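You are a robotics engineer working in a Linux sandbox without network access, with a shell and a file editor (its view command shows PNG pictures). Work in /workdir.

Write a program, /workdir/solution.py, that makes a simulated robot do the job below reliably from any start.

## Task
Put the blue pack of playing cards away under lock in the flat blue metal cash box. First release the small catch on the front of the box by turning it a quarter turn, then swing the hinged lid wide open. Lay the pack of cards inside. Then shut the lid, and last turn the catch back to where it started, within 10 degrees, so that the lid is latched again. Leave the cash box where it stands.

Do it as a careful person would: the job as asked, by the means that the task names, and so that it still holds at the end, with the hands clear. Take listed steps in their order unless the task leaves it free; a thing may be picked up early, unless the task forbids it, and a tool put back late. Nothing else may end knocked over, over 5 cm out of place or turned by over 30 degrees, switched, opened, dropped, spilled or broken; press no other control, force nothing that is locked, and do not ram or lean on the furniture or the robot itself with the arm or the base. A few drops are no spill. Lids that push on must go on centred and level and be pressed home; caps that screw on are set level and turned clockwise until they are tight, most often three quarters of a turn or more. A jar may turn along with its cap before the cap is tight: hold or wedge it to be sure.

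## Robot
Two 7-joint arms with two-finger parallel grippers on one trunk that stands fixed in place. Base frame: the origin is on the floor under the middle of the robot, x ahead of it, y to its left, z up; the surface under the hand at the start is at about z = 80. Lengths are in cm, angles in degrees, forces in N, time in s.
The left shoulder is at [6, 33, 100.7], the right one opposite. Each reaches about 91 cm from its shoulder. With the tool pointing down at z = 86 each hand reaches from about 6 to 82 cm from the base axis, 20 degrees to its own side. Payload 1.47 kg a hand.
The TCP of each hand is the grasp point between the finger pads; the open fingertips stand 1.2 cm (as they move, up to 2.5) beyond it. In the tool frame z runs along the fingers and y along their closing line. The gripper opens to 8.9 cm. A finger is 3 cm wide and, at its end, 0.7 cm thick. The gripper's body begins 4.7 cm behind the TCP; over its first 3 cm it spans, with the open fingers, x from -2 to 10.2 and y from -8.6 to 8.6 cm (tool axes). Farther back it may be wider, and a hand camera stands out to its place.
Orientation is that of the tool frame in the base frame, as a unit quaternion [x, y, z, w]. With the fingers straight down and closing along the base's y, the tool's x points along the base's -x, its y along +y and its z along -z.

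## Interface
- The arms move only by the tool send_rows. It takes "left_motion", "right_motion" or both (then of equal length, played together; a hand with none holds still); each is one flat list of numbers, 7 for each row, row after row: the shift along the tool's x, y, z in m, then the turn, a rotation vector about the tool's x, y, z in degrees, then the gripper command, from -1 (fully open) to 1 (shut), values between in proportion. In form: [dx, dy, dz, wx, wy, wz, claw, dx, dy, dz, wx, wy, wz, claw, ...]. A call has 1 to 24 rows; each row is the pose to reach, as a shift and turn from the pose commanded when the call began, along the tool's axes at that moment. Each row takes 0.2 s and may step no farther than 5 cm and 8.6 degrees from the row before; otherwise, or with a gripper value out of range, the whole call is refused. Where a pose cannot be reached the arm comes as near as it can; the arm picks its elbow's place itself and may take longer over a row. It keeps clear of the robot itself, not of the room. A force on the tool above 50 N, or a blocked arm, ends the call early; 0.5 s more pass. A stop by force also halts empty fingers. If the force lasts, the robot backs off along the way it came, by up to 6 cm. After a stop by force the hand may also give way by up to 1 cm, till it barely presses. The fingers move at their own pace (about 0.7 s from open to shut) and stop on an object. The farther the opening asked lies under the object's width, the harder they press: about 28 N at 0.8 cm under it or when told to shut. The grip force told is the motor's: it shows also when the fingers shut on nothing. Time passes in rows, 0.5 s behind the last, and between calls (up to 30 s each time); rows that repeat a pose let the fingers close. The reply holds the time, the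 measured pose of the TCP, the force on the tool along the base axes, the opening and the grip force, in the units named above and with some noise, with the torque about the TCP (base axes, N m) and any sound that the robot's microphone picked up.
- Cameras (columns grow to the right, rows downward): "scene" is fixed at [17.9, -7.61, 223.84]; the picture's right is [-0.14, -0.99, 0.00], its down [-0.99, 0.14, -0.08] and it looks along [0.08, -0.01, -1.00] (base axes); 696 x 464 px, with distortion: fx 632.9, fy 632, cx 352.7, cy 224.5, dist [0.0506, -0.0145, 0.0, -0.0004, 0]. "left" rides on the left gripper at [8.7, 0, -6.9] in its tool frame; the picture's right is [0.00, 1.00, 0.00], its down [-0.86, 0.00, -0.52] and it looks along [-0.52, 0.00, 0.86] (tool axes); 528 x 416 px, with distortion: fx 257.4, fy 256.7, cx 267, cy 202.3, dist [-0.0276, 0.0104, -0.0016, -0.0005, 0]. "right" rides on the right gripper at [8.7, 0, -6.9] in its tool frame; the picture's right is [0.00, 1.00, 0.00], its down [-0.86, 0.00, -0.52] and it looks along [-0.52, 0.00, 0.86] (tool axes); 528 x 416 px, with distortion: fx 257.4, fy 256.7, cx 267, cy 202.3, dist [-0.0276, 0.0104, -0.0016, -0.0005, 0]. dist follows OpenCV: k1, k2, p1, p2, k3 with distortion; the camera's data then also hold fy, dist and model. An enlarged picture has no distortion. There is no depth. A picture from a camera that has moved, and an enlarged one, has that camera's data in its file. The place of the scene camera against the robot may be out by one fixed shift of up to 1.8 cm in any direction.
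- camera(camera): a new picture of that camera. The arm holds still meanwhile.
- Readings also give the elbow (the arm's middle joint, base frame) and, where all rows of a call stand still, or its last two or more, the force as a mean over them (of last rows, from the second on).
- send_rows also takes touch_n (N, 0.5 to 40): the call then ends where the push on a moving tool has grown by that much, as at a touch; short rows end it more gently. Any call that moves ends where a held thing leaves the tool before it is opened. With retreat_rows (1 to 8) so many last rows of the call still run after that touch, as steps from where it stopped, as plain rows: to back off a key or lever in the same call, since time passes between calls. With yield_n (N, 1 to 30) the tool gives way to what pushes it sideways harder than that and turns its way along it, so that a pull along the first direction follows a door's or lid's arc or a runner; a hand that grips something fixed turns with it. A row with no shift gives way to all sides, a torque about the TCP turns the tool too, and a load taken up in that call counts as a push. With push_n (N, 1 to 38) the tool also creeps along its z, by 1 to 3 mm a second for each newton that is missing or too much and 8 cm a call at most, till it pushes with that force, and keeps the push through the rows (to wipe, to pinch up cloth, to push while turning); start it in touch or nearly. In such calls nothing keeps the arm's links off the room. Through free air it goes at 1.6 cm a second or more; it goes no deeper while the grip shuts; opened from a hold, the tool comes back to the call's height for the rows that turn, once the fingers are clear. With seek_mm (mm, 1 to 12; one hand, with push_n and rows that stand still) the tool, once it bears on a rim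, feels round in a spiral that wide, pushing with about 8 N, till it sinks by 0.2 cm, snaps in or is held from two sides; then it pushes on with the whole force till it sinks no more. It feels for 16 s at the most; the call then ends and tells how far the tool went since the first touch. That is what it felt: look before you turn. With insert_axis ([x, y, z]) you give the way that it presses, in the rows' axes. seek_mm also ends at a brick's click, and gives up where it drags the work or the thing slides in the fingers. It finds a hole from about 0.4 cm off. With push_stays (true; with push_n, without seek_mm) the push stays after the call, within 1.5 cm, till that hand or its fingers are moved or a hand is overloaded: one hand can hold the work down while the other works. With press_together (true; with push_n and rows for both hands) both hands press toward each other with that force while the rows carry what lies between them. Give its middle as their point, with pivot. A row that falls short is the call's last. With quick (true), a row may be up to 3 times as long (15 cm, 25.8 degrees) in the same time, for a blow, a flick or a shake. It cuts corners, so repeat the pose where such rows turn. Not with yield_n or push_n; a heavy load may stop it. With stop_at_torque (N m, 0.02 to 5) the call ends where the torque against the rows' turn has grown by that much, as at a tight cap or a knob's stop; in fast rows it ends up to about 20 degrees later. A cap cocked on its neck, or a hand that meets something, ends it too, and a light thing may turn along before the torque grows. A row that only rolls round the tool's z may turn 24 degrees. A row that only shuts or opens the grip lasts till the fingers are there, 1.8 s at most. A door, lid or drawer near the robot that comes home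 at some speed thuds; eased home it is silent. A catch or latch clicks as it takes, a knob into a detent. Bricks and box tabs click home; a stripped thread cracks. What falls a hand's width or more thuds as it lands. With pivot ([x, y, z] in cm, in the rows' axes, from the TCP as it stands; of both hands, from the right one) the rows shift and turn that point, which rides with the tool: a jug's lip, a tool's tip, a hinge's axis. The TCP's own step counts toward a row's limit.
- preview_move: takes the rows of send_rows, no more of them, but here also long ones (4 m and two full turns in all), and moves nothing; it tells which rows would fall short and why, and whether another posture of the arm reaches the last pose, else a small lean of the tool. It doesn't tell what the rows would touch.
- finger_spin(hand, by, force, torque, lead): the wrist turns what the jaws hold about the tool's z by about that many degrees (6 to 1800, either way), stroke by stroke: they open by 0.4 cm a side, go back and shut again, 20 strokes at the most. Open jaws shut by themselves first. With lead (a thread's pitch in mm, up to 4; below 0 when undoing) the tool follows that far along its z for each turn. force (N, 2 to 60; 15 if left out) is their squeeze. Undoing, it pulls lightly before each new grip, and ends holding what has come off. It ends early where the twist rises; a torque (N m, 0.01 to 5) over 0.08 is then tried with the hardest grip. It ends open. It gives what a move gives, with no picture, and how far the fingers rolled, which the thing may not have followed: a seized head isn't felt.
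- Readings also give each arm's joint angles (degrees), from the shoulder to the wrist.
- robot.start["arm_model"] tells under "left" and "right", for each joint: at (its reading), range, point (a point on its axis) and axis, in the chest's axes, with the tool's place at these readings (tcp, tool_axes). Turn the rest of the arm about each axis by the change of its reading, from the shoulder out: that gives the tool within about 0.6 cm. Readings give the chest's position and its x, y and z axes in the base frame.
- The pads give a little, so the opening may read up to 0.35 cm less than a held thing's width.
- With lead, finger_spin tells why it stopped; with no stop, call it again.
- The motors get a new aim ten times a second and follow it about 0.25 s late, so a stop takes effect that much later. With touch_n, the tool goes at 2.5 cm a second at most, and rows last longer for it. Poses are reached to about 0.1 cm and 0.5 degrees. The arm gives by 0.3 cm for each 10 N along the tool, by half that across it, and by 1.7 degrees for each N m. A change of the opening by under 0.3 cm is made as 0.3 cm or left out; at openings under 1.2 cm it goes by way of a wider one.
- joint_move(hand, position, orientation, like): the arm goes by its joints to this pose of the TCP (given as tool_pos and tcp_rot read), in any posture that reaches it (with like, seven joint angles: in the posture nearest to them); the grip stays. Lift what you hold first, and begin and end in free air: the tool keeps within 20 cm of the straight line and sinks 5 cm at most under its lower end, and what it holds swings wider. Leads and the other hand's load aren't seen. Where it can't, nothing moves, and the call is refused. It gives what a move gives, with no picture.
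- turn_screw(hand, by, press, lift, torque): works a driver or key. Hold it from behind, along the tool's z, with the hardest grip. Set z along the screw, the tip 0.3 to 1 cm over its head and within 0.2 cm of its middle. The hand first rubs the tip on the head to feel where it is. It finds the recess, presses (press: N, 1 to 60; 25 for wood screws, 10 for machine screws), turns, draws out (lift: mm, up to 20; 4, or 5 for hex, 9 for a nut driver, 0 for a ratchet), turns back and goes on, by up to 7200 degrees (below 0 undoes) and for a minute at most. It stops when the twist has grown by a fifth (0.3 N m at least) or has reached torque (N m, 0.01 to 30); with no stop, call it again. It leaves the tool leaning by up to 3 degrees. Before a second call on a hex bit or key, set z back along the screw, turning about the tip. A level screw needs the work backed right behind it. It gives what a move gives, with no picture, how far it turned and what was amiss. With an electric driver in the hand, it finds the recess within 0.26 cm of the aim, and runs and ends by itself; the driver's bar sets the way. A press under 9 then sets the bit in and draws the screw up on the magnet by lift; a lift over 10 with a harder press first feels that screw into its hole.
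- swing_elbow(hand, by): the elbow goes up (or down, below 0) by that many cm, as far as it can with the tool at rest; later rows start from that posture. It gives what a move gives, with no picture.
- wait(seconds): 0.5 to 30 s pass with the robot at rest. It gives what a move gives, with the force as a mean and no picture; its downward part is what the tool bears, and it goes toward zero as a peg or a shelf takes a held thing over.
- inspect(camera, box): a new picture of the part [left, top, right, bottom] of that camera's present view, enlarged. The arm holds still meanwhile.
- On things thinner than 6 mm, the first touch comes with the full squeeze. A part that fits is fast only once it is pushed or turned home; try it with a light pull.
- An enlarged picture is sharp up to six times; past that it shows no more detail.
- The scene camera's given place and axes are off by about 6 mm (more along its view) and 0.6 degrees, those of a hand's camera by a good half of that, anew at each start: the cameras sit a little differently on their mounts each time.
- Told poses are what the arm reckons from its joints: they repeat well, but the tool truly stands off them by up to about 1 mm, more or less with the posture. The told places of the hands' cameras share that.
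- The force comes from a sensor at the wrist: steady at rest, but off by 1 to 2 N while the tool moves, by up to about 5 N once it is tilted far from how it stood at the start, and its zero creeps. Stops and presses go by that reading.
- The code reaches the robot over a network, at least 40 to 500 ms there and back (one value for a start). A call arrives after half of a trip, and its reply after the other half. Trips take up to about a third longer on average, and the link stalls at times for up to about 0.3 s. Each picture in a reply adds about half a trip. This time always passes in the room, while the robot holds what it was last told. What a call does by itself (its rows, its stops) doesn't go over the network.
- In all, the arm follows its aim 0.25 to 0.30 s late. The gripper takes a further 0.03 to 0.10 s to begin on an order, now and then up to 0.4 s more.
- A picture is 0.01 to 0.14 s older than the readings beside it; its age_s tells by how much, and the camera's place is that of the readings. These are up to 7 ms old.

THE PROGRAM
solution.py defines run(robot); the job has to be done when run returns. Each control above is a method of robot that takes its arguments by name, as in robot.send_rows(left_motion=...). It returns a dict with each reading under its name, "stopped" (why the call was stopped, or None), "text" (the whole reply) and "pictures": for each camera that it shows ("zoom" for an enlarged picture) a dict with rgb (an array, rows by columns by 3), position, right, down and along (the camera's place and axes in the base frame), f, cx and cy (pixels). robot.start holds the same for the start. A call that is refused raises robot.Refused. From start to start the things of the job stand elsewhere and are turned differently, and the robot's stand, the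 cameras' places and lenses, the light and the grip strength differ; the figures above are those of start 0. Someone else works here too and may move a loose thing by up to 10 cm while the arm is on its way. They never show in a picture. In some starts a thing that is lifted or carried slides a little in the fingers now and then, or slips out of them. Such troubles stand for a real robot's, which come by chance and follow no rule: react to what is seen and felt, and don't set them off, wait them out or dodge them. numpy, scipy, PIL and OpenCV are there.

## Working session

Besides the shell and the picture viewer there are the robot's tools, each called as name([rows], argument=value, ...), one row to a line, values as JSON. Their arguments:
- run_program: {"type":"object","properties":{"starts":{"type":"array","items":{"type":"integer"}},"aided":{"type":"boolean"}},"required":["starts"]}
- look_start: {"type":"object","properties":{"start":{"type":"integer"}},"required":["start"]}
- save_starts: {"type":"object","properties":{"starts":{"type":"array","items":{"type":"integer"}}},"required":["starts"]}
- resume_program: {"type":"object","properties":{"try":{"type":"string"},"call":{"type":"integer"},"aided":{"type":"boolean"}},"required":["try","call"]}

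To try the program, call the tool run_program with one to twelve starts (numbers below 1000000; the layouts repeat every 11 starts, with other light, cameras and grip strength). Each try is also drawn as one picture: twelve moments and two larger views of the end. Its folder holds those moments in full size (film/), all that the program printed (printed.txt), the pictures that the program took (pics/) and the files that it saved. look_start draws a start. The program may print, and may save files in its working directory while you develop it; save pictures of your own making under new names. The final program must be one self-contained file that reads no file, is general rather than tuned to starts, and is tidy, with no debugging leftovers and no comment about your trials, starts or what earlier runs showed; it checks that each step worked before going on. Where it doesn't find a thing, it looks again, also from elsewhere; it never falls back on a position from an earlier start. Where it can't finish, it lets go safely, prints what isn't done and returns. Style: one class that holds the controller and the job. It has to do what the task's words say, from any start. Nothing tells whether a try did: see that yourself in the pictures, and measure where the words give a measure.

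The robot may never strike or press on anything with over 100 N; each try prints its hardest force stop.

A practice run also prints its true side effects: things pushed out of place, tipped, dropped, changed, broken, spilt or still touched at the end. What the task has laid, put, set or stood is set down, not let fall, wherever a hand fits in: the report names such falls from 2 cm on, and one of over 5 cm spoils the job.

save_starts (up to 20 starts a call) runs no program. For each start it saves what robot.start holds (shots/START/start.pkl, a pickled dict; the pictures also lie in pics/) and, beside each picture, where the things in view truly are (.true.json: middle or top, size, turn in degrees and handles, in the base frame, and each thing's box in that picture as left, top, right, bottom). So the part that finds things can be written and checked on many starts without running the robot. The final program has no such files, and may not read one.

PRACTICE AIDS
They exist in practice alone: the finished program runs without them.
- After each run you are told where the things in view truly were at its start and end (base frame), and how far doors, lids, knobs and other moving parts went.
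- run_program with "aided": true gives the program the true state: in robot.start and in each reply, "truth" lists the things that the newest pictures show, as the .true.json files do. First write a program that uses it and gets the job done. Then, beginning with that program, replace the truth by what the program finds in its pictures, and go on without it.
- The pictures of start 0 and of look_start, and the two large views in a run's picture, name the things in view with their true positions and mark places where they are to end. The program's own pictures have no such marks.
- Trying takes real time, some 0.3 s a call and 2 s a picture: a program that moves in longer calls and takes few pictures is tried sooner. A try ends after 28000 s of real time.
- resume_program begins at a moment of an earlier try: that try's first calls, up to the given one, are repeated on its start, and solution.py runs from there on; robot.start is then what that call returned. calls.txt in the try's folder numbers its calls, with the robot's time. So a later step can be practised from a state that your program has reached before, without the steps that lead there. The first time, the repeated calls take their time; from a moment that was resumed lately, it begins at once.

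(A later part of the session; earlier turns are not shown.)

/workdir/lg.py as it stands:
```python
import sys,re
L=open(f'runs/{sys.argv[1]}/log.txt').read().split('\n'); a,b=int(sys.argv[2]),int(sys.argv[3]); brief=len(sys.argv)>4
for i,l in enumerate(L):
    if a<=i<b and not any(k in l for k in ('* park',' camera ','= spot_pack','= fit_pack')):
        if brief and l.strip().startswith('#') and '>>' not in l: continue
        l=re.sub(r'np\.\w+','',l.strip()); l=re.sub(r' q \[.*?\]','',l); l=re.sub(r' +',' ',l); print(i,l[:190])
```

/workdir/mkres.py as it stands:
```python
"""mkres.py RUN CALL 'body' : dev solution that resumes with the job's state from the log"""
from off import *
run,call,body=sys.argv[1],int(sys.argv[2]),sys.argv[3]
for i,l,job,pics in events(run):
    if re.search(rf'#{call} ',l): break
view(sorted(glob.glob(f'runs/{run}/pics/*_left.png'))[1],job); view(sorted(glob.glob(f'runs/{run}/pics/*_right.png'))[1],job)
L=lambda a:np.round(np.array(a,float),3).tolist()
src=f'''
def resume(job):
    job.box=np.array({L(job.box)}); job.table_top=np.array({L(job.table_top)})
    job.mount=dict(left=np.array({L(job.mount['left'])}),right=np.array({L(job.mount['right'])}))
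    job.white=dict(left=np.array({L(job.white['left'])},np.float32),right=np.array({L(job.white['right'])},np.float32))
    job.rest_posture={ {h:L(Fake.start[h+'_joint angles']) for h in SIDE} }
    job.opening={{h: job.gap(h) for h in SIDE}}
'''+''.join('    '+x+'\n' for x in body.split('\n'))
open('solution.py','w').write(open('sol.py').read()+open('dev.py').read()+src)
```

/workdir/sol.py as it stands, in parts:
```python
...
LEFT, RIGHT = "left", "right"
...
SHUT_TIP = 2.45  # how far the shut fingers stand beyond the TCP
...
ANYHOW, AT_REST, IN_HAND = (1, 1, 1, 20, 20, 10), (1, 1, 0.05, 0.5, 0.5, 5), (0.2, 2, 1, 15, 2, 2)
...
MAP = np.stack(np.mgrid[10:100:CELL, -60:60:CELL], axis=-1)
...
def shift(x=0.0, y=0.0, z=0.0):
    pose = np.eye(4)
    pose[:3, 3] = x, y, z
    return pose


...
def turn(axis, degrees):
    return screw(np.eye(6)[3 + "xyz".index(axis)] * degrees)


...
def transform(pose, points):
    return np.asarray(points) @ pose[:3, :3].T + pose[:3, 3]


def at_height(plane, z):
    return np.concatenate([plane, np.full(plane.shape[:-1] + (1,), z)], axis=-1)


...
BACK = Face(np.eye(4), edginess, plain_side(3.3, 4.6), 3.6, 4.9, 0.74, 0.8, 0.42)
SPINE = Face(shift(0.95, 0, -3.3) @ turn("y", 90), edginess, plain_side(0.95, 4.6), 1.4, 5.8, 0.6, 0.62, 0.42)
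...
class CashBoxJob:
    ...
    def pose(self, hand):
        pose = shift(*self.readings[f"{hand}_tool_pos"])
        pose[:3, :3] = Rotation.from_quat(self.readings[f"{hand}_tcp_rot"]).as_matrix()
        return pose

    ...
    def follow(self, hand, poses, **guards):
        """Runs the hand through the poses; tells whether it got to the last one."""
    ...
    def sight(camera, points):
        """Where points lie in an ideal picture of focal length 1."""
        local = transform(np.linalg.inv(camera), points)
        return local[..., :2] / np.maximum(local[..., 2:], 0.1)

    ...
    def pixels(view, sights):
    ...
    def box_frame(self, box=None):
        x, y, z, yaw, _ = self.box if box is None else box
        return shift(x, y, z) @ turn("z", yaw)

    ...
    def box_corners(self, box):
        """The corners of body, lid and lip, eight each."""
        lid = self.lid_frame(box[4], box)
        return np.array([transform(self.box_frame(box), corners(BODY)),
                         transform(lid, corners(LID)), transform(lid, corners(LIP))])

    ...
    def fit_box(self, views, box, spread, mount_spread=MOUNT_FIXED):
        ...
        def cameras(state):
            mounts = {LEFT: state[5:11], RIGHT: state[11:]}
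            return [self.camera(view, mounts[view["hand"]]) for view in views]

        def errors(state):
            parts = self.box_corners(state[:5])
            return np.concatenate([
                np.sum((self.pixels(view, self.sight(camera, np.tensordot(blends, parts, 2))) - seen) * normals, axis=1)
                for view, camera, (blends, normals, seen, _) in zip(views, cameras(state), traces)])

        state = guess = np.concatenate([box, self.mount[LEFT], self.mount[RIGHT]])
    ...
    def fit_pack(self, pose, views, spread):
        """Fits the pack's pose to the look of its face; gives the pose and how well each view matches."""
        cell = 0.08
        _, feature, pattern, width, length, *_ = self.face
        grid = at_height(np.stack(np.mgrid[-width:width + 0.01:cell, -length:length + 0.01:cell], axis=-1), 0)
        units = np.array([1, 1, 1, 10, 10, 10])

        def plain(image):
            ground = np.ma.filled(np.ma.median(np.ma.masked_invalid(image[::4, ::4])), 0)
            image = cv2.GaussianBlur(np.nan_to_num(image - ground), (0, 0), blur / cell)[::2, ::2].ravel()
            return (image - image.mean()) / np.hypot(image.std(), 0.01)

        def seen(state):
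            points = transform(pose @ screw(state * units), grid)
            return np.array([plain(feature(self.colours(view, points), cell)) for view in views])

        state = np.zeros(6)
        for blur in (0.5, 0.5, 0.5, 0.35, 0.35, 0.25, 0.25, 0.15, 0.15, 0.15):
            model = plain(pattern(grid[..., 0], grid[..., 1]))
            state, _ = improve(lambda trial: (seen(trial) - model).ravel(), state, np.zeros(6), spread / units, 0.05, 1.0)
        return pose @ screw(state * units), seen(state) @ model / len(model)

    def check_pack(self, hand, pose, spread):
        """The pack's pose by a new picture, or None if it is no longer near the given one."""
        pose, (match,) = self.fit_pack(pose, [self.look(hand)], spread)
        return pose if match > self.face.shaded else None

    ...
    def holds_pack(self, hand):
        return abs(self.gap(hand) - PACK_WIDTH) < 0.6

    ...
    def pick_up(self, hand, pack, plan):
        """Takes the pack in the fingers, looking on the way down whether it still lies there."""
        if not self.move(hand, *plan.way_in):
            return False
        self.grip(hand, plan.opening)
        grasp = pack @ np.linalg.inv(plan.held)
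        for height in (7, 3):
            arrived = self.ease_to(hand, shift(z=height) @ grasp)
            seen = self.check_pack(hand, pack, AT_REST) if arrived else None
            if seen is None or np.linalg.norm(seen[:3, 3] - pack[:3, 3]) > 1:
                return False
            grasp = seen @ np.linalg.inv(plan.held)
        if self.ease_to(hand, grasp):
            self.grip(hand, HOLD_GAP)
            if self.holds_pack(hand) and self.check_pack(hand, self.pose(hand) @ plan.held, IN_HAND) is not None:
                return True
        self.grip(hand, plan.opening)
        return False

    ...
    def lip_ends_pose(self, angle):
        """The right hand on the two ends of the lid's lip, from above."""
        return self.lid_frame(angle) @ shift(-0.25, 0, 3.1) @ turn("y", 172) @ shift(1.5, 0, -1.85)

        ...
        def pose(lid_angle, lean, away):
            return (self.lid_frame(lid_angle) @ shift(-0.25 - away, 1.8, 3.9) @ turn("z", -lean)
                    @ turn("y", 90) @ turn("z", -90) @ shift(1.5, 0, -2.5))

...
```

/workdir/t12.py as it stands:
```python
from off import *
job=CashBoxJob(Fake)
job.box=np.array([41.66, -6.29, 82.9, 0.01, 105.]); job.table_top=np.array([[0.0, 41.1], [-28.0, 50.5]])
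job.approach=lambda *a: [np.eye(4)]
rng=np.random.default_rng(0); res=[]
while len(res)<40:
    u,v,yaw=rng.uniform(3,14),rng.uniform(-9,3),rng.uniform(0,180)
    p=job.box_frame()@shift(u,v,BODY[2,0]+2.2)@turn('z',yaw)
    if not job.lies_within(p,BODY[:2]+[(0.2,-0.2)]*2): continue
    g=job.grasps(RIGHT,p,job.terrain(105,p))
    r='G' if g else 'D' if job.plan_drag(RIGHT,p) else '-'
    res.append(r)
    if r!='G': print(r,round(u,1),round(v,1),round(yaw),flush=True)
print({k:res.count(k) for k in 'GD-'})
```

```bash
cd /workdir && grep -n DROP runs/027_start17/log.txt | cut -c1-30 | tr '\n' ' '; N=$(grep -n DROP runs/027_start17/log.txt | tail -1 | cut -d: -f1); python lg.py 027_start17 $((N-75)) $((N+120)) b | cut -c1-175 | grep -v "fit_box\|preview\|\* check\|\* plan"; python lg.py 027_start17 $((N+45)) $((N+75)) | grep "#" | cut -c1-120
```

```text
144:DROP 2 -100 {'name': 'pack 420:DROP -2 -100 {'name': 'pac 668:DROP 2 -95 {'name': 'pack  818:DROP -1.8 -90 {'name': 'pa 965:DROP 3 -120 {'name': 'pack 1112:DROP -1 -60 {'name': 'pac 1399:DROP 2 -40 {'name': 'pack 2078:DROP -3 -130 {'name': 'pa 2225:DROP 2.2 -88 {'name': 'pa 2419:DROP -2.2 -95 {'name': 'p 2344 = plan_carry [[<[43.91 -6.59 97.33] yaw -179.8 tilt 2.0>,<[50.07 -6.29 97.26] yaw 179.9 tilt 0.0>],8.90,<[-0. 0. 0.36] yaw -90.0 tilt 0.0>,[<[50.07 -6.29 85.22] yaw 179.9
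2345 * pick_up right <[50.07 -6.29 82.15] yaw -90.1 tilt 0.0> [[<[43.91 -6.59 97.33] yaw -179.8 tilt 2.0>,<[50.07 -6.29 97.26] yaw 179.9 tilt 0.0>],8.90,<[-0. 0. 0.36] yaw -90
2352 = check_pack <[50.13 -6.32 82.15] yaw -89.5 tilt 0.1> (0.1s) ('truth', [50.0, -6.2, 81.3], 90.0, 180)
2357 = pick_up False (0.3s)
2358 * rise right
2362 * find_pack
2385 = find_pack [right,<[50.08 -6.27 82.17] yaw -90.0 tilt 0.0>] (10.9s) ('truth', [50.0, -6.2, 81.3], 90.0, 180)
2389 = plan_carry [[<[43.83 -6.62 97.31] yaw -179.9 tilt 1.8>,<[50.08 -6.27 97.27] yaw 180.0 tilt 0.0>],8.90,<[0. 0. 0.36] yaw -90.0 tilt 0.0>,[<[50.08 -6.27 85.23] yaw 180.0 
2390 * pick_up right <[50.08 -6.27 82.17] yaw -90.0 tilt 0.0> [[<[43.83 -6.62 97.31] yaw -179.9 tilt 1.8>,<[50.08 -6.27 97.27] yaw 180.0 tilt 0.0>],8.90,<[0. 0. 0.36] yaw -90.
2397 = check_pack <[50.1 -6.31 82.17] yaw -89.2 tilt 0.1> (0.1s) ('truth', [50.0, -6.2, 81.3], 90.0, 180)
2402 = check_pack <[50.18 -6.27 82.18] yaw -89.5 tilt 0.0> (0.1s) ('truth', [50.0, -6.2, 81.3], 90.0, 180)
2408 = check_pack <[50.18 -6.27 82.14] yaw -88.7 tilt 1.6> (0.2s) ('truth', [50.0, -6.1, 81.4], 90.0, 180)
2409 = pick_up True (0.5s)
2413 * rise right
2418 DROP -2.2 -95 {'name': 'pack of cards', 'centre': [51.6, -27.2, 80.9], 'size': [6.6, 9.2, 1.9], 'yaw': -109.0, 'tilt': 0, 'foot_top_z': [80.0, 81.9]}
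2419 * find_pack
2441 = find_pack [right,<[ 51.58 -27.33 81.79] yaw -109.1 tilt 0.0>] (8.3s) ('truth', [51.6, -27.2, 80.9], -109.0, 0)
2445 = plan_carry [[<[ 45.06 -27.33 97.35] yaw 180.0 tilt 2.1>,<[ 51.58 -27.33 97.27] yaw 160.9 tilt 0.0>],8.90,<[-0. 0. 0.36] yaw -90.0 tilt 0.0>,[<[ 51.58 -27.33 89.23] yaw 
2446 * pick_up right <[ 51.58 -27.33 81.79] yaw -109.1 tilt 0.0> [[<[ 45.06 -27.33 97.35] yaw 180.0 tilt 2.1>,<[ 51.58 -27.33 97.27] yaw 160.9 tilt 0.0>],8.90,<[-0. 0. 0.36] y
2453 = check_pack <[ 51.65 -27.37 81.78] yaw -109.4 tilt 0.0> (0.1s) ('truth', [51.6, -27.2, 80.9], -109.0, 0)
2458 = check_pack <[ 51.72 -27.41 81.79] yaw -109.3 tilt 0.1> (0.1s) ('truth', [51.6, -27.2, 80.9], -109.0, 0)
2464 = check_pack <[ 51.93 -27.49 81.6 ] yaw -109.5 tilt 1.7> (0.1s) ('truth', [51.6, -27.2, 81.0], -109.0, 0)
2465 = pick_up True (0.3s)
2466 * carry right [[<[ 45.06 -27.33 97.35] yaw 180.0 tilt 2.1>,<[ 51.58 -27.33 97.27] yaw 160.9 tilt 0.0>],8.90,<[-0. 0. 0.36] yaw -90.0 tilt 0.0>,[<[ 51.58 -27.33 89.23] yaw
2471 = check_pack <[ 51.67 -27.34 88.71] yaw -108.9 tilt 1.1> (0.1s) ('truth', [51.4, -27.1, 88.0], -109.0, 0)
2476 = check_pack <[50.05 -6.33 88.37] yaw -89.6 tilt 1.8> (0.1s) ('truth', [49.8, -6.2, 87.5], -89.0, 1)
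2478 * set_down right
2479 #1241 send_ r 11 [50.26, -6.31, 83.16] F [0.6, -0.2, -0.2] gap 6.6 >>["stopped in row 4 (right hand): the force on the tool changed by as much as was asked; the commanded
2481 = set_down True (0.0s)
2482 = carry True (0.2s)
2483 * rise right
2487 * find_pack
2509 = find_pack [right,<[50.06 -6.32 82.22] yaw -90.1 tilt 0.0>] (8.3s) ('truth', [50.0, -6.2, 81.3], -90.0, 0)
2510 
2467 #1236 send_ r 5 [51.58, -27.28, 89.18] F [0.6, -0.1, -1.7] gap 6.6
2472 #1238 send_ r 15 [50.05, -6.28, 89.22] F [0.6, 0.0, -1.9] gap 6.6
2477 #1240 send_ r 15 [50.22, -6.23, 83.39] F [0.7, -0.1, -1.5] gap 6.6
2479 #1241 send_ r 11 [50.26, -6.31, 83.16] F [0.6, -0.2, -0.2] gap 6.6 >>["stopped in row 4 (right hand): the force on 
2480 #1242 send_ r 2 [50.26, -6.31, 83.16] F [0.7, -0.3, -0.7] gap 7.84
2484 #1243 send_ r 4 [50.19, -6.25, 96.01] F [0.9, 0.1, -1.0] gap 7.84
2485 #1244 send_ r 7 [45.58, -6.16, 109.86] F [0.4, 0.0, -1.2] gap 7.84
2486 #1245 send_ r 2 [45.59, -6.19, 109.94] F [0.4, 0.0, -0.8] gap 8.88
2490 #1246 send_ r 7 [35.98, -28.01, 116.03] F [0.6, 0.6, -1.1] gap 8.88
2491 #1247 joint r 0 [36.06, -27.99, 116.06] F [0.6, 0.0, -0.8] gap 8.88
2492 #1248 send_ r 2 [36.06, -28.0, 116.06] F [0.7, -0.1, -0.7] gap 8.88
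```

```bash
cd /workdir && python lg.py 027_start17 1399 2000 b | cut -c1-165 | grep -v "fit_box\|preview\|\* check\|\* plan\|\* rise\|\* find\|\* pick\|= plan_carry" | head -70; python mkres.py 018_start17 89 "CASES=[(12,-90,8.6)]
$(cat body1.txt)"
```

```text
1426 = find_pack [right,<[ 50.46 -14.15 84.67] yaw -33.5 tilt 28.9>] (13.3s) ('truth', [50.5, -14.3, 84.0], -33.0, 150)
1438 = check_pack <[ 50.33 -14.15 84.69] yaw -33.0 tilt 28.9> (0.2s) ('truth', [50.5, -14.3, 84.0], -33.0, 150)
1443 = check_pack <[ 50.36 -14.27 84.79] yaw -33.3 tilt 29.1> (0.2s) ('truth', [50.5, -14.3, 84.0], -33.0, 150)
1450 = pick_up False (0.5s)
1483 = find_pack [right,<[ 50.45 -14.13 84.72] yaw -33.3 tilt 29.0>] (14.7s) ('truth', [50.4, -14.3, 84.0], -33.0, 150)
1500 = check_pack <[ 50.34 -14.1 84.73] yaw -32.7 tilt 29.1> (0.2s) ('truth', [50.4, -14.3, 84.0], -33.0, 150)
1505 = check_pack <[ 50.38 -14.19 84.8 ] yaw -33.3 tilt 29.3> (0.2s) ('truth', [50.4, -14.3, 84.0], -33.0, 150)
1512 = pick_up False (0.6s)
1545 = find_pack [right,<[ 50.41 -14.11 84.82] yaw -33.4 tilt 29.3>] (15.0s) ('truth', [50.5, -14.4, 84.1], -33.0, 150)
1557 = check_pack <[ 50.39 -14.08 84.81] yaw -33.1 tilt 29.3> (0.1s) ('truth', [50.5, -14.4, 84.1], -33.0, 150)
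1562 = check_pack <[ 50.4 -14.14 84.85] yaw -33.5 tilt 29.6> (0.1s) ('truth', [50.5, -14.4, 84.1], -33.0, 150)
1569 = pick_up False (0.5s)
1602 = find_pack [right,<[ 50.45 -14.15 84.78] yaw -33.4 tilt 29.6>] (14.9s) ('truth', [50.5, -14.4, 84.1], -33.0, 150)
1614 = check_pack <[ 50.37 -14.13 84.78] yaw -33.0 tilt 29.7> (0.1s) ('truth', [50.5, -14.4, 84.1], -33.0, 150)
1619 = check_pack <[ 50.42 -14.19 84.84] yaw -33.4 tilt 29.9> (0.2s) ('truth', [50.5, -14.4, 84.1], -33.0, 150)
1626 = pick_up False (0.5s)
1659 = find_pack [right,<[ 50.45 -14.19 84.73] yaw -33.0 tilt 29.0>] (15.2s) ('truth', [50.4, -14.4, 84.1], -33.0, 150)
1671 = check_pack <[ 50.33 -14.13 84.71] yaw -32.6 tilt 29.1> (0.2s) ('truth', [50.4, -14.4, 84.1], -33.0, 150)
1676 = check_pack <[ 50.34 -14.26 84.8 ] yaw -33.3 tilt 29.4> (0.2s) ('truth', [50.4, -14.4, 84.1], -33.0, 150)
1683 = pick_up False (0.5s)
1716 = find_pack [right,<[ 50.41 -14.13 84.8 ] yaw -33.7 tilt 29.6>] (15.2s) ('truth', [50.5, -14.4, 84.1], -33.0, 150)
1728 = check_pack <[ 50.37 -14.08 84.78] yaw -33.4 tilt 29.7> (0.2s) ('truth', [50.5, -14.4, 84.1], -33.0, 150)
1733 = check_pack <[ 50.41 -14.16 84.85] yaw -33.8 tilt 29.8> (0.2s) ('truth', [50.5, -14.4, 84.1], -33.0, 150)
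1740 = pick_up False (0.5s)
1773 = find_pack [right,<[ 50.46 -14.17 84.72] yaw -33.6 tilt 29.1>] (14.4s) ('truth', [50.5, -14.4, 84.1], -33.0, 150)
1785 = check_pack <[ 50.35 -14.14 84.72] yaw -33.2 tilt 29.1> (0.2s) ('truth', [50.5, -14.4, 84.1], -33.0, 150)
1790 = check_pack <[ 50.35 -14.25 84.81] yaw -33.7 tilt 29.4> (0.2s) ('truth', [50.5, -14.4, 84.1], -33.0, 150)
1797 = pick_up False (0.5s)
1830 = find_pack [right,<[ 50.52 -14.2 84.7 ] yaw -33.7 tilt 29.1>] (15.1s) ('truth', [50.5, -14.4, 84.1], -33.0, 150)
1842 = check_pack <[ 50.4 -14.19 84.72] yaw -33.0 tilt 29.2> (0.2s) ('truth', [50.5, -14.4, 84.1], -33.0, 150)
1847 = check_pack <[ 50.4 -14.28 84.79] yaw -33.8 tilt 29.5> (0.2s) ('truth', [50.5, -14.4, 84.1], -33.0, 150)
1854 = pick_up False (0.5s)
1887 = find_pack [right,<[ 50.48 -14.19 84.82] yaw -34.1 tilt 29.4>] (15.7s) ('truth', [50.5, -14.4, 84.1], -33.0, 150)
1899 = check_pack <[ 50.46 -14.12 84.79] yaw -34.0 tilt 29.5> (0.2s) ('truth', [50.5, -14.4, 84.1], -33.0, 150)
1904 = check_pack <[ 50.44 -14.24 84.86] yaw -34.4 tilt 29.7> (0.2s) ('truth', [50.5, -14.4, 84.1], -33.0, 150)
1911 = pick_up False (0.5s)
1944 = find_pack [right,<[ 50.49 -14.27 84.82] yaw -34.5 tilt 30.1>] (14.7s) ('truth', [50.5, -14.5, 84.1], -34.0, 149)
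1956 = check_pack <[ 50.4 -14.22 84.8 ] yaw -34.6 tilt 30.1> (0.2s) ('truth', [50.5, -14.5, 84.1], -34.0, 149)
1961 = check_pack <[ 50.42 -14.24 84.83] yaw -34.3 tilt 30.3> (0.2s) ('truth', [50.5, -14.5, 84.1], -34.0, 149)
1967 = check_pack <[ 50.61 -13.9 85.13] yaw -34.8 tilt 32.6> (0.2s) ('truth', [50.5, -14.5, 84.1], -34.0, 149)
1968 = pick_up True (0.5s)
1969 * carry right [[<[44.04 -2.3 97.32] yaw -179.9 tilt 1.9>,<[ 50.31 -14.14 99.01] yaw 52.5 tilt 20.2>],8.90,<[0.12 0. 0.74] yaw 90.0 tilt 15.0>,[<[ 50.31 -14.14 9
1978 = check_pack <[ 50.61 -28.31 91.41] yaw -33.3 tilt 30.9> (0.2s) ('truth', [50.6, -28.8, 90.5], -34.0, 150)
1983 = check_pack <[50.24 -9.42 88.8 ] yaw -74.5 tilt 0.8> (0.2s) ('truth', [50.4, -9.3, 87.9], -74.0, 180)
1985 * set_down right
1986 #1000 send_ r 12 [49.97, -9.48, 82.93] F [0.5, -0.4, -0.1] gap 6.6 >>["stopped in row 6 (right hand): the force on the tool changed by as much as was asked; the
1988 = set_down True (0.0s)
1989 = carry True (0.5s)
```

resume_program(try="018_start17", call=89, aided=true)

```text
start 17: the program ran to its end; ended at 318 s after 112 calls; force stops 0; side effects: card deck was dropped, not set down; pack of cards was let fall 6 cm into its place; picture: runs/028_start17/film.png
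truly, at the start (base frame, cm): cash box catch middle [41.5, -6.0, 83.3], turned to 0.0 degrees (shut 0.0, open 90.0); cash box lid middle [49.6, -6.2, 87.5], turned to -0.0 degrees (shut 0.0, open 105.0); pack of cards middle [49.9, -27.5, 80.9], turned -137.0 degrees; cash box middle [50.3, -6.2, 82.6], turned -90.0 degrees
truly, at the end (base frame, cm): cash box catch middle [41.5, -5.9, 82.8], turned to 90.0 degrees (shut 0.0, open 90.0); cash box lid middle [63.1, -6.2, 93.4], turned to 105.0 degrees (shut 0.0, open 105.0); pack of cards middle [50.1, -6.1, 81.3], turned -90.0 degrees; cash box top [50.0, -6.2, 80.4], turned -90.0 degrees; cash box middle [50.3, -6.2, 82.6], turned -90.0 degrees; ball of jute twine middle [57.0, 37.0, 83.7], turned 90.0 degrees; box lid middle [74.0, -25.0, 89.7], turned 90.0 degrees; gift box middle [74.0, -25.0, 84.8], turned 90.0 degrees
truly, parts that move: cash box catch turns from 0 (shut) to 90 (open) degrees: 0 at the start, 0 to 90 on the way, 90 at the end; cash box lid turns from 0 (shut) to 105 (open) degrees: -0 at the start, -0 to 105 on the way, 105 at the end; right stock cupboard door turns from 0 (shut) to 108 (open) degrees: 0 at the start, 0 to 0 on the way, 0 at the end
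drop 12 -90 -> [ 8.32 -0.04 -1.58] -84.0 0 call 68 recovered in 44 [50.1, -6.1, 81.3] -90.0
```

```bash
cd /workdir; ls runs | tr '\n' ' '; grep -il "left the tool\|leaves the tool\|no longer\|slipped" runs/*/log.txt; grep -h "stopped in" runs/01[3-8]*/log.txt | sed -E 's/.*stopped in row [0-9]+//' | cut -c1-150 | sort | uniq -c
```

```text
002_start1 003_start2 004_start9 005_start9 006_start9 007_start9 008_start9 009_start0 009_start1 009_start6 010_start0 010_start1 010_start6 011_start6 012_start0 012_start1 012_start4 012_start6 012_start9 013_start7 014_start0 014_start1 014_start10 014_start2 014_start3 014_start4 014_start5 014_start6 014_start8 014_start9 015_start1 015_start11 015_start12 015_start13 015_start14 015_start15 015_start16 015_start17 015_start18 015_start19 015_start20 015_start21 016_start17 017_start17 018_start12 018_start14 018_start16 018_start17 018_start19 018_start22 018_start23 018_start24 018_start25 018_start26 018_start27 018_start28 019_start17 020_start17 021_start17 022_start17 023_start17 024_start17 025_start17 026_start17 027_start17 028_start17 runs/014_start10/log.txt
runs/015_start12/log.txt
runs/015_start17/log.txt
runs/015_start18/log.txt
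runs/018_start12/log.txt
runs/021_start17/log.txt
runs/024_start17/log.txt
runs/025_start17/log.txt
runs/027_start17/log.txt
      2  (left hand): the force on the tool changed by as much as was asked; the commanded pose now lies on the row's line, as far along as the tool got"]
      1  (left hand): the held thing left the tool; the commanded pose is now the measured one']
     44  (right hand): the force on the tool changed by as much as was asked; the commanded pose now lies on the row's line, as far along as the tool got"]
      6  (right hand): the held thing left the tool; the commanded pose is now the measured one']
```

```bash
cd /workdir && python lg.py 028_start17 168 205 | cut -c1-170 | grep -v "fit_box\|preview\|\* check\|\* plan\|\* rise\|\* find\|\* pick\|= plan_carry"; python lg.py 027_start17 1440 1452 | cut -c1-250
```

```text
172 #83 send_ r 5 [50.04, -6.36, 97.28] F [0.4, -0.7, 0.1] gap 8.88
173 #84 send_ r 2 [49.99, -6.35, 97.29] F [0.7, -0.7, -0.2] gap 8.88
174 #85 send_ r 20 [49.92, -6.33, 89.52] F [0.3, -1.2, 0.3] gap 8.88
178 = check_pack <[50.04 -6.39 82.2 ] yaw -83.7 tilt 0.0> (0.1s) ('truth', [49.9, -6.3, 81.3], -84.0, 0)
179 #87 send_ r 10 [50.06, -6.38, 85.56] F [0.7, -0.8, 0.6] gap 8.88
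183 = check_pack <[50.09 -6.38 82.21] yaw -83.7 tilt 0.0> (0.1s) ('truth', [49.9, -6.3, 81.3], -84.0, 0)
184 #89 send_ r 8 [50.1, -6.43, 82.57] F [0.4, -0.8, 0.3] gap 8.88
185 #90 send_ r 2 [50.13, -6.4, 82.62] F [0.3, -1.0, 0.0] gap 6.6
189 = check_pack <[50.15 -6.42 82.22] yaw -83.6 tilt 0.3> (0.1s) ('truth', [49.9, -6.3, 81.4], -84.0, 0)
190 = pick_up True (0.3s)
191 * carry right [[<[43.85 -6.13 97.33] yaw 179.9 tilt 2.0>,<[49.99 -6.38 97.27] yaw -173.6 tilt 0.0>],8.90,<[0. 0. 0.36] yaw -90.0 tilt 0.0>,[<[49.99 -6.38 85.23] yaw -
192 #92 send_ r 2 [49.98, -6.39, 85.26] F [0.5, -0.9, -1.1] gap 6.6
196 = check_pack <[50.03 -6.4 84.84] yaw -83.7 tilt 0.5> (0.1s) ('truth', [49.8, -6.3, 84.0], -84.0, 1)
197 #94 send_ r 1 [50.17, -6.2, 85.23] F [0.3, -1.1, -0.7] gap 6.6
201 = check_pack <[50.23 -6.23 84.83] yaw -90.1 tilt 0.5> (0.1s) ('truth', [50.0, -6.1, 84.0], -90.0, 1)
202 #96 send_ r 5 [50.26, -6.23, 83.3] F [0.4, -0.5, -0.6] gap 6.6
203 * set_down right
204 #97 send_ r 10 [50.35, -6.25, 82.66] F [0.5, -1.1, 1.2] gap 6.6 >>["stopped in row 6 (right hand): the force on the tool changed by as much as was asked; the commande
1440 * check_pack right <[ 50.46 -14.15 84.67] yaw -33.5 tilt 28.9> [1,1,0.05,0.50,0.50,5]
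1443 = check_pack <[ 50.36 -14.27 84.79] yaw -33.3 tilt 29.1> (0.2s) ('truth', [50.5, -14.3, 84.0], -33.0, 150)
1444 #724 send_ r 8 [51.63, -12.33, 84.57] F [0.7, -0.1, -0.3] gap 7.8
1445 #725 send_ r 2 [51.63, -12.32, 84.56] F [0.9, 0.0, -0.2] gap 6.6
1446 * check_pack right <[ 50.32 -14.18 84.83] yaw -33.1 tilt 28.9> [0.20,2,1,15,2,2]
1449 #727 send_ r 2 [51.63, -12.32, 84.56] F [0.7, -0.2, -0.3] gap 7.84
1450 = pick_up False (0.5s)
1451 * rise right
```

```bash
cd /workdir && for f in $(grep -l "left the tool" runs/*/log.txt); do echo "== $f"; grep -B4 -A1 "left the tool" $f | grep "#.*send" | sed -E 's/ q \[[^]]*\]//; s/ +/ /g' | cut -c1-110;  grep -A45 "left the tool" $f | grep -m1 "= find_pack\|DROP" | cut -c1-150; done; sed -n '1400,1970p' runs/027_start17/log.txt | grep -A2 "check_pack right.*0.20,2" | grep fit_pack | cut -c1-100
```

```text
== runs/014_start10/log.txt
 #108 send_ r 5 [45.59, -23.26, 89.19] F [0.1, 0.2, -0.5] gap 5.64 >>['stopped in row 5 (right hand): the held
 #135 send_ r 5 [45.61, -23.29, 89.51] F [0.1, 0.1, -0.6] gap 5.64 >>['stopped in row 5 (right hand): the held
= find_pack [right,<[ 45.83 -23.19  82.04] yaw -43.5 tilt 0.0>] (2.5s) ('truth', [45.8, -23.1, 80.9], -44.0, 0)
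== runs/015_start12/log.txt
 #90 send_ r 17 [46.96, -13.09, 95.31] F [0.3, 0.2, 0.0] gap 5.64 >>['heard: thud', 'stopped in row 16 (right 
= find_pack [right,<[ 46.37 -11.36  82.06] yaw -95.2 tilt 0.0>] (8.8s) ('truth', [46.3, -11.4, 80.9], -95.0, 0)
== runs/015_start17/log.txt
 #110 send_ r 16 [52.32, -19.42, 89.27] F [0.6, -0.6, 0.4] gap 5.64 >>['stopped in row 8 (right hand): the hel
= find_pack [right,<[ 48.19 -22.94  81.9 ] yaw -89.0 tilt 0.0>] (5.4s) ('truth', [48.2, -22.8, 80.9], -89.0, 0)
== runs/015_start18/log.txt
 #113 send_ r 15 [44.98, -15.05, 89.73] F [-0.3, -0.6, -0.4] gap 5.64 >>['stopped in row 4 (right hand): the h
 #139 send_ r 5 [45.0, -19.19, 88.6] F [-0.5, 0.1, 0.1] gap 5.64 >>['stopped in row 5 (right hand): the held t
= find_pack [right,<[ 45.24 -17.53  82.02] yaw -2.0 tilt 0.0>] (5.4s) ('truth', [45.2, -17.6, 80.9], -2.0, 0)
== runs/018_start12/log.txt
 #210 send_ l 3 [33.74, 8.69, 87.34] F [-0.6, -0.8, 1.0] gap 1.27 
 #211 send_ l 3 [33.73, 8.7, 87.26] F [0.3, -1.2, 2.4] gap 1.31 
 #212 send_ l 3 [33.74, 8.71, 87.15] F [-0.4, -0.6, 4.9] gap 1.37 
 #213 send_ l 3 [33.75, 8.71, 87.02] F [-0.9, -0.2, 7.5] gap 1.41 
 #214 send_ l 3 [33.66, 8.78, 86.58] F [-1.5, -0.6, -0.3] gap 1.23 >>['heard: click', 'stopped in row 1 (left 
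 #215 send_ l 2 [33.56, 8.58, 87.03] F [-1.0, -0.8, -0.6] gap 1.23 
== runs/021_start17/log.txt
#63 send_ r 2 [50.0, -6.37, 89.72] F [0.5, -0.5, -0.1] gap 5.68 >>['stopped in row 2 (right hand): the held th
#64 send_ r 3 [50.29, -17.99, 89.47] F [0.5, -0.5, 0.4] gap 5.68 
#455 send_ r 2 [50.31, -6.23, 89.65] F [0.6, 0.2, -0.3] gap 5.68 >>['stopped in row 2 (right hand): the held t
#456 send_ r 7 [50.25, -19.48, 89.47] F [0.8, -0.2, -0.2] gap 5.68 
DROP 0.5 -90 {'name': 'pack of cards', 'centre': [49.9, -6.4, 81.3], 'size': [6.6, 9.2, 1.9], 'yaw': -88.0, 'tilt': 0, 'foot_top_z': [80.4, 82.3]}
== runs/024_start17/log.txt
#63 send_ r 2 [49.98, -6.33, 89.62] F [0.8, -1.0, 0.2] gap 5.68 >>['stopped in row 2 (right hand): the held th
#64 send_ r 12 [50.15, -19.47, 89.38] F [0.5, -0.4, 0.3] gap 5.68 
DROP -1 -170 {'name': 'pack of cards', 'centre': [49.9, -6.3, 81.3], 'size': [6.6, 9.2, 1.9], 'yaw': -89.0, 'tilt': 0, 'foot_top_z': [80.4, 82.3]}
== runs/025_start17/log.txt
#286 send_ r 2 [50.23, -6.42, 89.62] F [0.5, -0.2, -0.7] gap 5.68 >>['stopped in row 2 (right hand): the held 
#287 send_ r 4 [50.1, -18.71, 89.43] F [0.4, -0.4, -0.8] gap 5.68 
DROP -0.3 -110 {'name': 'pack of cards', 'centre': [50.0, -6.3, 81.3], 'size': [6.6, 9.2, 1.9], 'yaw': -104.0, 'tilt': 0, 'foot_top_z': [80.4, 82.3]}
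== runs/027_start17/log.txt
#478 send_ r 2 [50.18, -6.36, 89.56] F [0.5, 0.2, -1.0] gap 6.6 
#479 send_ r 5 [51.82, -13.7, 89.53] F [0.6, 0.0, 0.0] gap 5.68 >>['stopped in row 5 (right hand): the held th
#480 send_ r 2 [51.83, -13.74, 89.52] F [0.4, -0.2, 0.0] gap 8.48 
DROP 3 -120 {'name': 'pack of cards', 'centre': [50.9, -10.0, 81.3], 'size': [6.6, 9.2, 1.9], 'yaw': -103.0, 'tilt': 0, 'foot_top_z': [80.4, 82.3]}
    = fit_pack [<[ 51.01 -13.38  84.75] yaw -34.7 tilt 26.0>,[0.27]] (0.1s) 
    = fit_pack [<[ 50.95 -13.52  84.68] yaw -34.0 tilt 27.1>,[0.28]] (0.1s) 
    = fit_pack [<[ 50.75 -13.78  84.87] yaw -33.7 tilt 23.3>,[0.29]] (0.1s) 
    = fit_pack [<[ 50.68 -13.79  84.51] yaw -32.4 tilt 32.6>,[0.32]] (0.1s) 
    = fit_pack [<[ 50.53 -14.06  84.78] yaw -34.2 tilt 28.4>,[0.29]] (0.1s) 
    = fit_pack [<[ 51.24 -12.89  85.09] yaw -34.3 tilt 24.1>,[0.28]] (0.1s) 
    = fit_pack [<[ 50.48 -14.04  84.73] yaw -33.1 tilt 28.9>,[0.28]] (0.2s) 
    = fit_pack [<[ 50.59 -14.26  84.76] yaw -35.7 tilt 28.0>,[0.31]] (0.1s) 
    = fit_pack [<[ 50.64 -14.09  84.7 ] yaw -35.0 tilt 25.5>,[0.31]] (0.1s) 
    = fit_pack [<[ 50.61 -13.9   85.13] yaw -34.8 tilt 32.6>,[0.48]] (0.1s) 
```

```bash
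cd /workdir && for f in runs/018*/log.txt runs/02[1-8]*/log.txt; do grep -A3 "\* check_pack" $f | grep "fit_pack" | sed -E 's/.*>,\[(.*)\]\] .*/\1/' | sort -n | head -6 | tr '\n' ' '; echo $f; done
```

```text
-0.01 0.86 0.9 0.9 0.93 0.93 runs/018_start12/log.txt
0.87 0.93 0.94 0.95 0.95 runs/018_start14/log.txt
0.92 0.92 0.93 0.94 0.95 runs/018_start16/log.txt
0.91 0.93 0.96 0.97 runs/018_start17/log.txt
0.93 0.94 0.94 0.95 0.95 runs/018_start19/log.txt
0.92 0.92 0.93 0.96 0.96 runs/018_start22/log.txt
0.92 0.92 0.93 0.93 0.96 0.97 runs/018_start23/log.txt
0.89 0.92 0.92 0.96 0.96 runs/018_start24/log.txt
0.91 0.93 0.93 0.94 0.94 runs/018_start25/log.txt
0.89 0.92 0.92 0.93 0.93 0.96 runs/018_start26/log.txt
0.01 0.88 0.92 0.93 0.95 0.96 runs/018_start27/log.txt
0.13 0.93 0.93 0.94 0.95 0.95 runs/018_start28/log.txt
0.42 0.48 0.49 0.49 0.5 0.58 runs/021_start17/log.txt
0.64 0.64 0.64 0.64 0.64 0.64 runs/022_start17/log.txt
0.9 0.9 0.93 0.93 0.95 0.96 runs/023_start17/log.txt
0.88 0.9 0.93 0.93 0.93 0.93 runs/024_start17/log.txt
0.87 0.88 0.88 0.88 0.9 0.9 runs/025_start17/log.txt
0.03 0.08 0.39 0.41 0.44 0.45 runs/026_start17/log.txt
0.27 0.28 0.28 0.28 0.29 0.29 runs/027_start17/log.txt
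0.9 0.91 0.93 0.93 0.93 0.93 runs/028_start17/log.txt
```

```bash
cd /workdir
cat > ed15.py <<'EOF'
s=open('sol.py').read()
def rep(a,b):
    global s
    assert s.count(a)==1,(s.count(a),a)
    s=s.replace(a,b)
rep('''            if self.holds_pack(hand) and self.check_pack(hand, self.pose(hand) @ plan.held, IN_HAND) is not None:
                return True
''','''            if self.holds_pack(hand) and (  # the plain back shows too little between the fingers to be checked
                    self.face is BACK or self.check_pack(hand, self.pose(hand) @ plan.held, IN_HAND) is not None):
                return True
''')
open('sol.py','w').write(s)
EOF
python ed15.py; sed -n '150,154p' runs/024_start17/calls.txt; python mkres.py 018_start17 89 "job.look(RIGHT); print(job.gap(RIGHT), _truth.get('pack of cards'))
job.grip(RIGHT,LOOSE_GAP); job.rise(RIGHT); job.stow_pack(); print(_calls[0])"
```

```text
150 251.5 s send_rows
151 251.6 s camera
152 253.1 s send_rows
153 256.2 s send_rows
154 257.5 s send_rows
```

resume_program(try="024_start17", call=152, aided=true)

```text
start 17: the program ran to its end; ended at 323 s after 48 calls; force stops 0; side effects: card deck was dropped, not set down; pack of cards was let fall 6 cm into its place; picture: runs/029_start17/film.png
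truly, at the start (base frame, cm): cash box catch middle [41.5, -6.0, 83.3], turned to 0.0 degrees (shut 0.0, open 90.0); cash box lid middle [49.6, -6.2, 87.5], turned to -0.0 degrees (shut 0.0, open 105.0); pack of cards middle [49.9, -27.5, 80.9], turned -137.0 degrees; cash box middle [50.3, -6.2, 82.6], turned -90.0 degrees
truly, at the end (base frame, cm): cash box catch middle [41.5, -5.9, 82.8], turned to 90.0 degrees (shut 0.0, open 90.0); cash box lid middle [63.1, -6.2, 93.4], turned to 105.0 degrees (shut 0.0, open 105.0); pack of cards middle [50.0, -6.2, 81.3], turned -90.0 degrees; cash box top [50.0, -6.2, 80.4], turned -90.0 degrees; cash box middle [50.3, -6.2, 82.6], turned -90.0 degrees; ball of jute twine middle [57.0, 37.0, 83.7], turned 90.0 degrees; box lid middle [74.0, -25.0, 89.7], turned 90.0 degrees; gift box middle [74.0, -25.0, 84.8], turned 90.0 degrees
truly, parts that move: cash box catch turns from 0 (shut) to 90 (open) degrees: 0 at the start, 0 to 90 on the way, 90 at the end; cash box lid turns from 0 (shut) to 105 (open) degrees: -0 at the start, -0 to 105 on the way, 105 at the end; right stock cupboard door turns from 0 (shut) to 108 (open) degrees: 0 at the start, 0 to 0 on the way, 0 at the end
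6.6 {'name': 'pack of cards', 'centre': [49.9, -6.2, 88.3], 'size': [6.6, 9.2, 1.9], 'yaw': -90.0, 'tilt': 0, 'foot_top_z': [87.4, 89.3]}
48
```

```bash
cd /workdir && python mkres.py 018_start17 89 "job.grip(RIGHT,LOOSE_GAP); job.rise(RIGHT)
hand,pack=job.find_pack(); plan=job.plan_carry(hand,pack,False); print(job.pick_up(hand,pack,plan), job.carry(hand,plan), _truth.get('pack of cards')); job.rise(hand)
job.stow_pack(); print(_calls[0])"
```

```text
(no output)
```

resume_program(try="024_start17", call=152, aided=true)

```text
start 17: the program ran to its end; ended at 380 s after 79 calls; force stops 0; side effects: card deck was dropped, not set down; pack of cards was let fall 5 cm into its place; picture: runs/030_start17/film.png
truly, at the start (base frame, cm): cash box catch middle [41.5, -6.0, 83.3], turned to 0.0 degrees (shut 0.0, open 90.0); cash box lid middle [49.6, -6.2, 87.5], turned to -0.0 degrees (shut 0.0, open 105.0); pack of cards middle [49.9, -27.5, 80.9], turned -137.0 degrees; cash box middle [50.3, -6.2, 82.6], turned -90.0 degrees
truly, at the end (base frame, cm): cash box catch middle [41.5, -5.9, 82.8], turned to 90.0 degrees (shut 0.0, open 90.0); cash box lid middle [63.1, -6.2, 93.4], turned to 105.0 degrees (shut 0.0, open 105.0); pack of cards middle [50.0, -6.2, 81.3], turned -90.0 degrees; cash box top [50.0, -6.2, 80.4], turned -90.0 degrees; cash box middle [50.3, -6.2, 82.6], turned -90.0 degrees; ball of jute twine middle [57.0, 37.0, 83.7], turned 90.0 degrees; box lid middle [74.0, -25.0, 89.7], turned 90.0 degrees; gift box middle [74.0, -25.0, 84.8], turned 90.0 degrees
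truly, parts that move: cash box catch turns from 0 (shut) to 90 (open) degrees: 0 at the start, 0 to 90 on the way, 90 at the end; cash box lid turns from 0 (shut) to 105 (open) degrees: -0 at the start, -0 to 105 on the way, 105 at the end; right stock cupboard door turns from 0 (shut) to 108 (open) degrees: 0 at the start, 0 to 0 on the way, 0 at the end
True True {'name': 'pack of cards', 'centre': [50.2, -27.1, 80.9], 'size': [6.6, 9.2, 1.9], 'yaw': -165.0, 'tilt': 0, 'foot_top_z': [80.0, 81.9]}
79
```

```bash
cd /workdir && python mkres.py 018_start17 89 "for k in range(50):
    hand,pack=job.find_pack(); inside=job.lies_within(pack,INSIDE)
    plan=job.plan_carry(hand,pack,not inside)
    if not plan: job.stow_pack(); continue
    if job.pick_up(hand,pack,plan) and not job.carry(hand,plan):
        z=job.aim[hand][2,3]; job.rise(hand); job.look(hand); P=_truth.get('pack of cards'); c=transform(np.linalg.inv(job.box_frame()),P['centre']); print('slip',k,round(z,1),c,P['tilt'])
        if abs(c[1])<11 and z>88: break
    job.rise(hand)
job.stow_pack(); print(k,_calls[0])"
```

```text
(no output)
```

resume_program(try="018_start17", call=89, aided=true)

```text
start 17: the program ran to its end; ended at 889 s after 451 calls; force stops 0; side effects: none; picture: runs/031_start17/film.png
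truly, at the start (base frame, cm): cash box catch middle [41.5, -6.0, 83.3], turned to 0.0 degrees (shut 0.0, open 90.0); cash box lid middle [49.6, -6.2, 87.5], turned to -0.0 degrees (shut 0.0, open 105.0); pack of cards middle [49.9, -27.5, 80.9], turned -137.0 degrees; cash box middle [50.3, -6.2, 82.6], turned -90.0 degrees
truly, at the end (base frame, cm): cash box catch middle [41.5, -5.9, 82.8], turned to 90.0 degrees (shut 0.0, open 90.0); cash box lid middle [63.1, -6.2, 93.4], turned to 105.0 degrees (shut 0.0, open 105.0); pack of cards middle [50.1, -6.2, 81.3], turned -90.0 degrees; cash box top [50.0, -6.2, 80.4], turned -90.0 degrees; cash box middle [50.3, -6.2, 82.6], turned -90.0 degrees; ball of jute twine middle [57.0, 37.0, 83.7], turned 90.0 degrees; box lid middle [74.0, -25.0, 89.7], turned 90.0 degrees; gift box middle [74.0, -25.0, 84.8], turned 90.0 degrees
truly, parts that move: cash box catch turns from 0 (shut) to 90 (open) degrees: 0 at the start, 0 to 90 on the way, 90 at the end; cash box lid turns from 0 (shut) to 105 (open) degrees: -0 at the start, -0 to 105 on the way, 105 at the end; right stock cupboard door turns from 0 (shut) to 108 (open) degrees: 0 at the start, 0 to 0 on the way, 0 at the end
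slip 2 88.7 [  8.7  -20.83  -1.97] 0
slip 12 88.8 [ 8.41  0.05 -1.56] 0
12 451
```

```bash
cd /workdir; awk 'length>118 {print FILENAME": "FNR": "length": "$0}' sol.py; python -m pyflakes sol.py 2>&1 | head; python - <<'EOF'
import re
s=open('/workdir/sol.py').read()
names=set(re.findall(r'^(?:\s*def )(\w+)',s,re.M))|set(n for l in re.findall(r'^([A-Z_, ]+) =',s,re.M) for n in re.split(r',\s*',l.strip()))
print([n for n in names if len(re.findall(r'\b'+n+r'\b',s))<2])
EOF
wc -l sol.py
```

```text
sol.py: 462: 120:                 np.sum((self.pixels(view, self.sight(camera, np.tensordot(blends, parts, 2))) - seen) * normals, axis=1)
sol.py: 598: 122:             state, _ = improve(lambda trial: (seen(trial) - model).ravel(), state, np.zeros(6), spread / units, 0.05, 1.0)
sol.py: 674: 119:         heights[transform(np.linalg.inv(self.box_frame()), at_height(MAP, 0))[..., 0] >= self.table_top[0, 1]] = np.inf
sol.py: 787: 119:                 first = shift(*top) @ turn("z", yaw) @ turn("y", 180 + lean) @ shift(1.5 * np.sign(lean), 0, -SHUT_TIP)
sol.py: 985: 132:                     if not self.follow(RIGHT, [self.lip_ends_pose(step) for step in np.arange(angle, goal + 0.1, 0.5)], touch_n=25):
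python3.13: No module named pyflakes
['__init__']
1099 sol.py
```

```bash
cd /workdir && cat > ed16.py <<'EOF'
s=open('sol.py').read()
def rep(a,b):
    global s
    assert s.count(a)==1,(s.count(a),a)
    s=s.replace(a,b)
rep('''            parts = self.box_corners(state[:5])
            return np.concatenate([
                np.sum((self.pixels(view, self.sight(camera, np.tensordot(blends, parts, 2))) - seen) * normals, axis=1)
                for view, camera, (blends, normals, seen, _) in zip(views, cameras(state), traces)])
''','''            parts, misses = self.box_corners(state[:5]), []
            for view, camera, (blends, normals, seen, _) in zip(views, cameras(state), traces):
                expected = self.pixels(view, self.sight(camera, np.tensordot(blends, parts, 2)))
                misses.append(np.sum((expected - seen) * normals, axis=1))
            return np.concatenate(misses)
''')
rep('''        state = np.zeros(6)
        for blur in''','''        state = guess = np.zeros(6)
        for blur in''')
rep('''state, np.zeros(6), spread / units, 0.05, 1.0)''','''state, guess, spread / units, 0.05, 1.0)''')
rep('''        heights[transform(np.linalg.inv(self.box_frame()), at_height(MAP, 0))[..., 0] >= self.table_top[0, 1]] = np.inf
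''','''        depth = transform(np.linalg.inv(self.box_frame()), at_height(MAP, 0))[..., 0]
        heights[depth >= self.table_top[0, 1]] = np.inf
''')
rep('''                first = shift(*top) @ turn("z", yaw) @ turn("y", 180 + lean) @ shift(1.5 * np.sign(lean), 0, -SHUT_TIP)
''','''                first = (shift(*top) @ turn("z", yaw) @ turn("y", 180 + lean)
                         @ shift(1.5 * np.sign(lean), 0, -SHUT_TIP))
''')
rep('''                    if not self.follow(RIGHT, [self.lip_ends_pose(step) for step in np.arange(angle, goal + 0.1, 0.5)], touch_n=25):
''','''                    lift = [self.lip_ends_pose(step) for step in np.arange(angle, goal + 0.1, 0.5)]
                    if not self.follow(RIGHT, lift, touch_n=25):
''')
open('sol.py','w').write(s)
EOF
python ed16.py && cp sol.py sol_v5.py && cat sol.py dev.py > solution.py && python t12.py | tail -1
```

```text
{'G': 22, 'D': 18, '-': 0}
```

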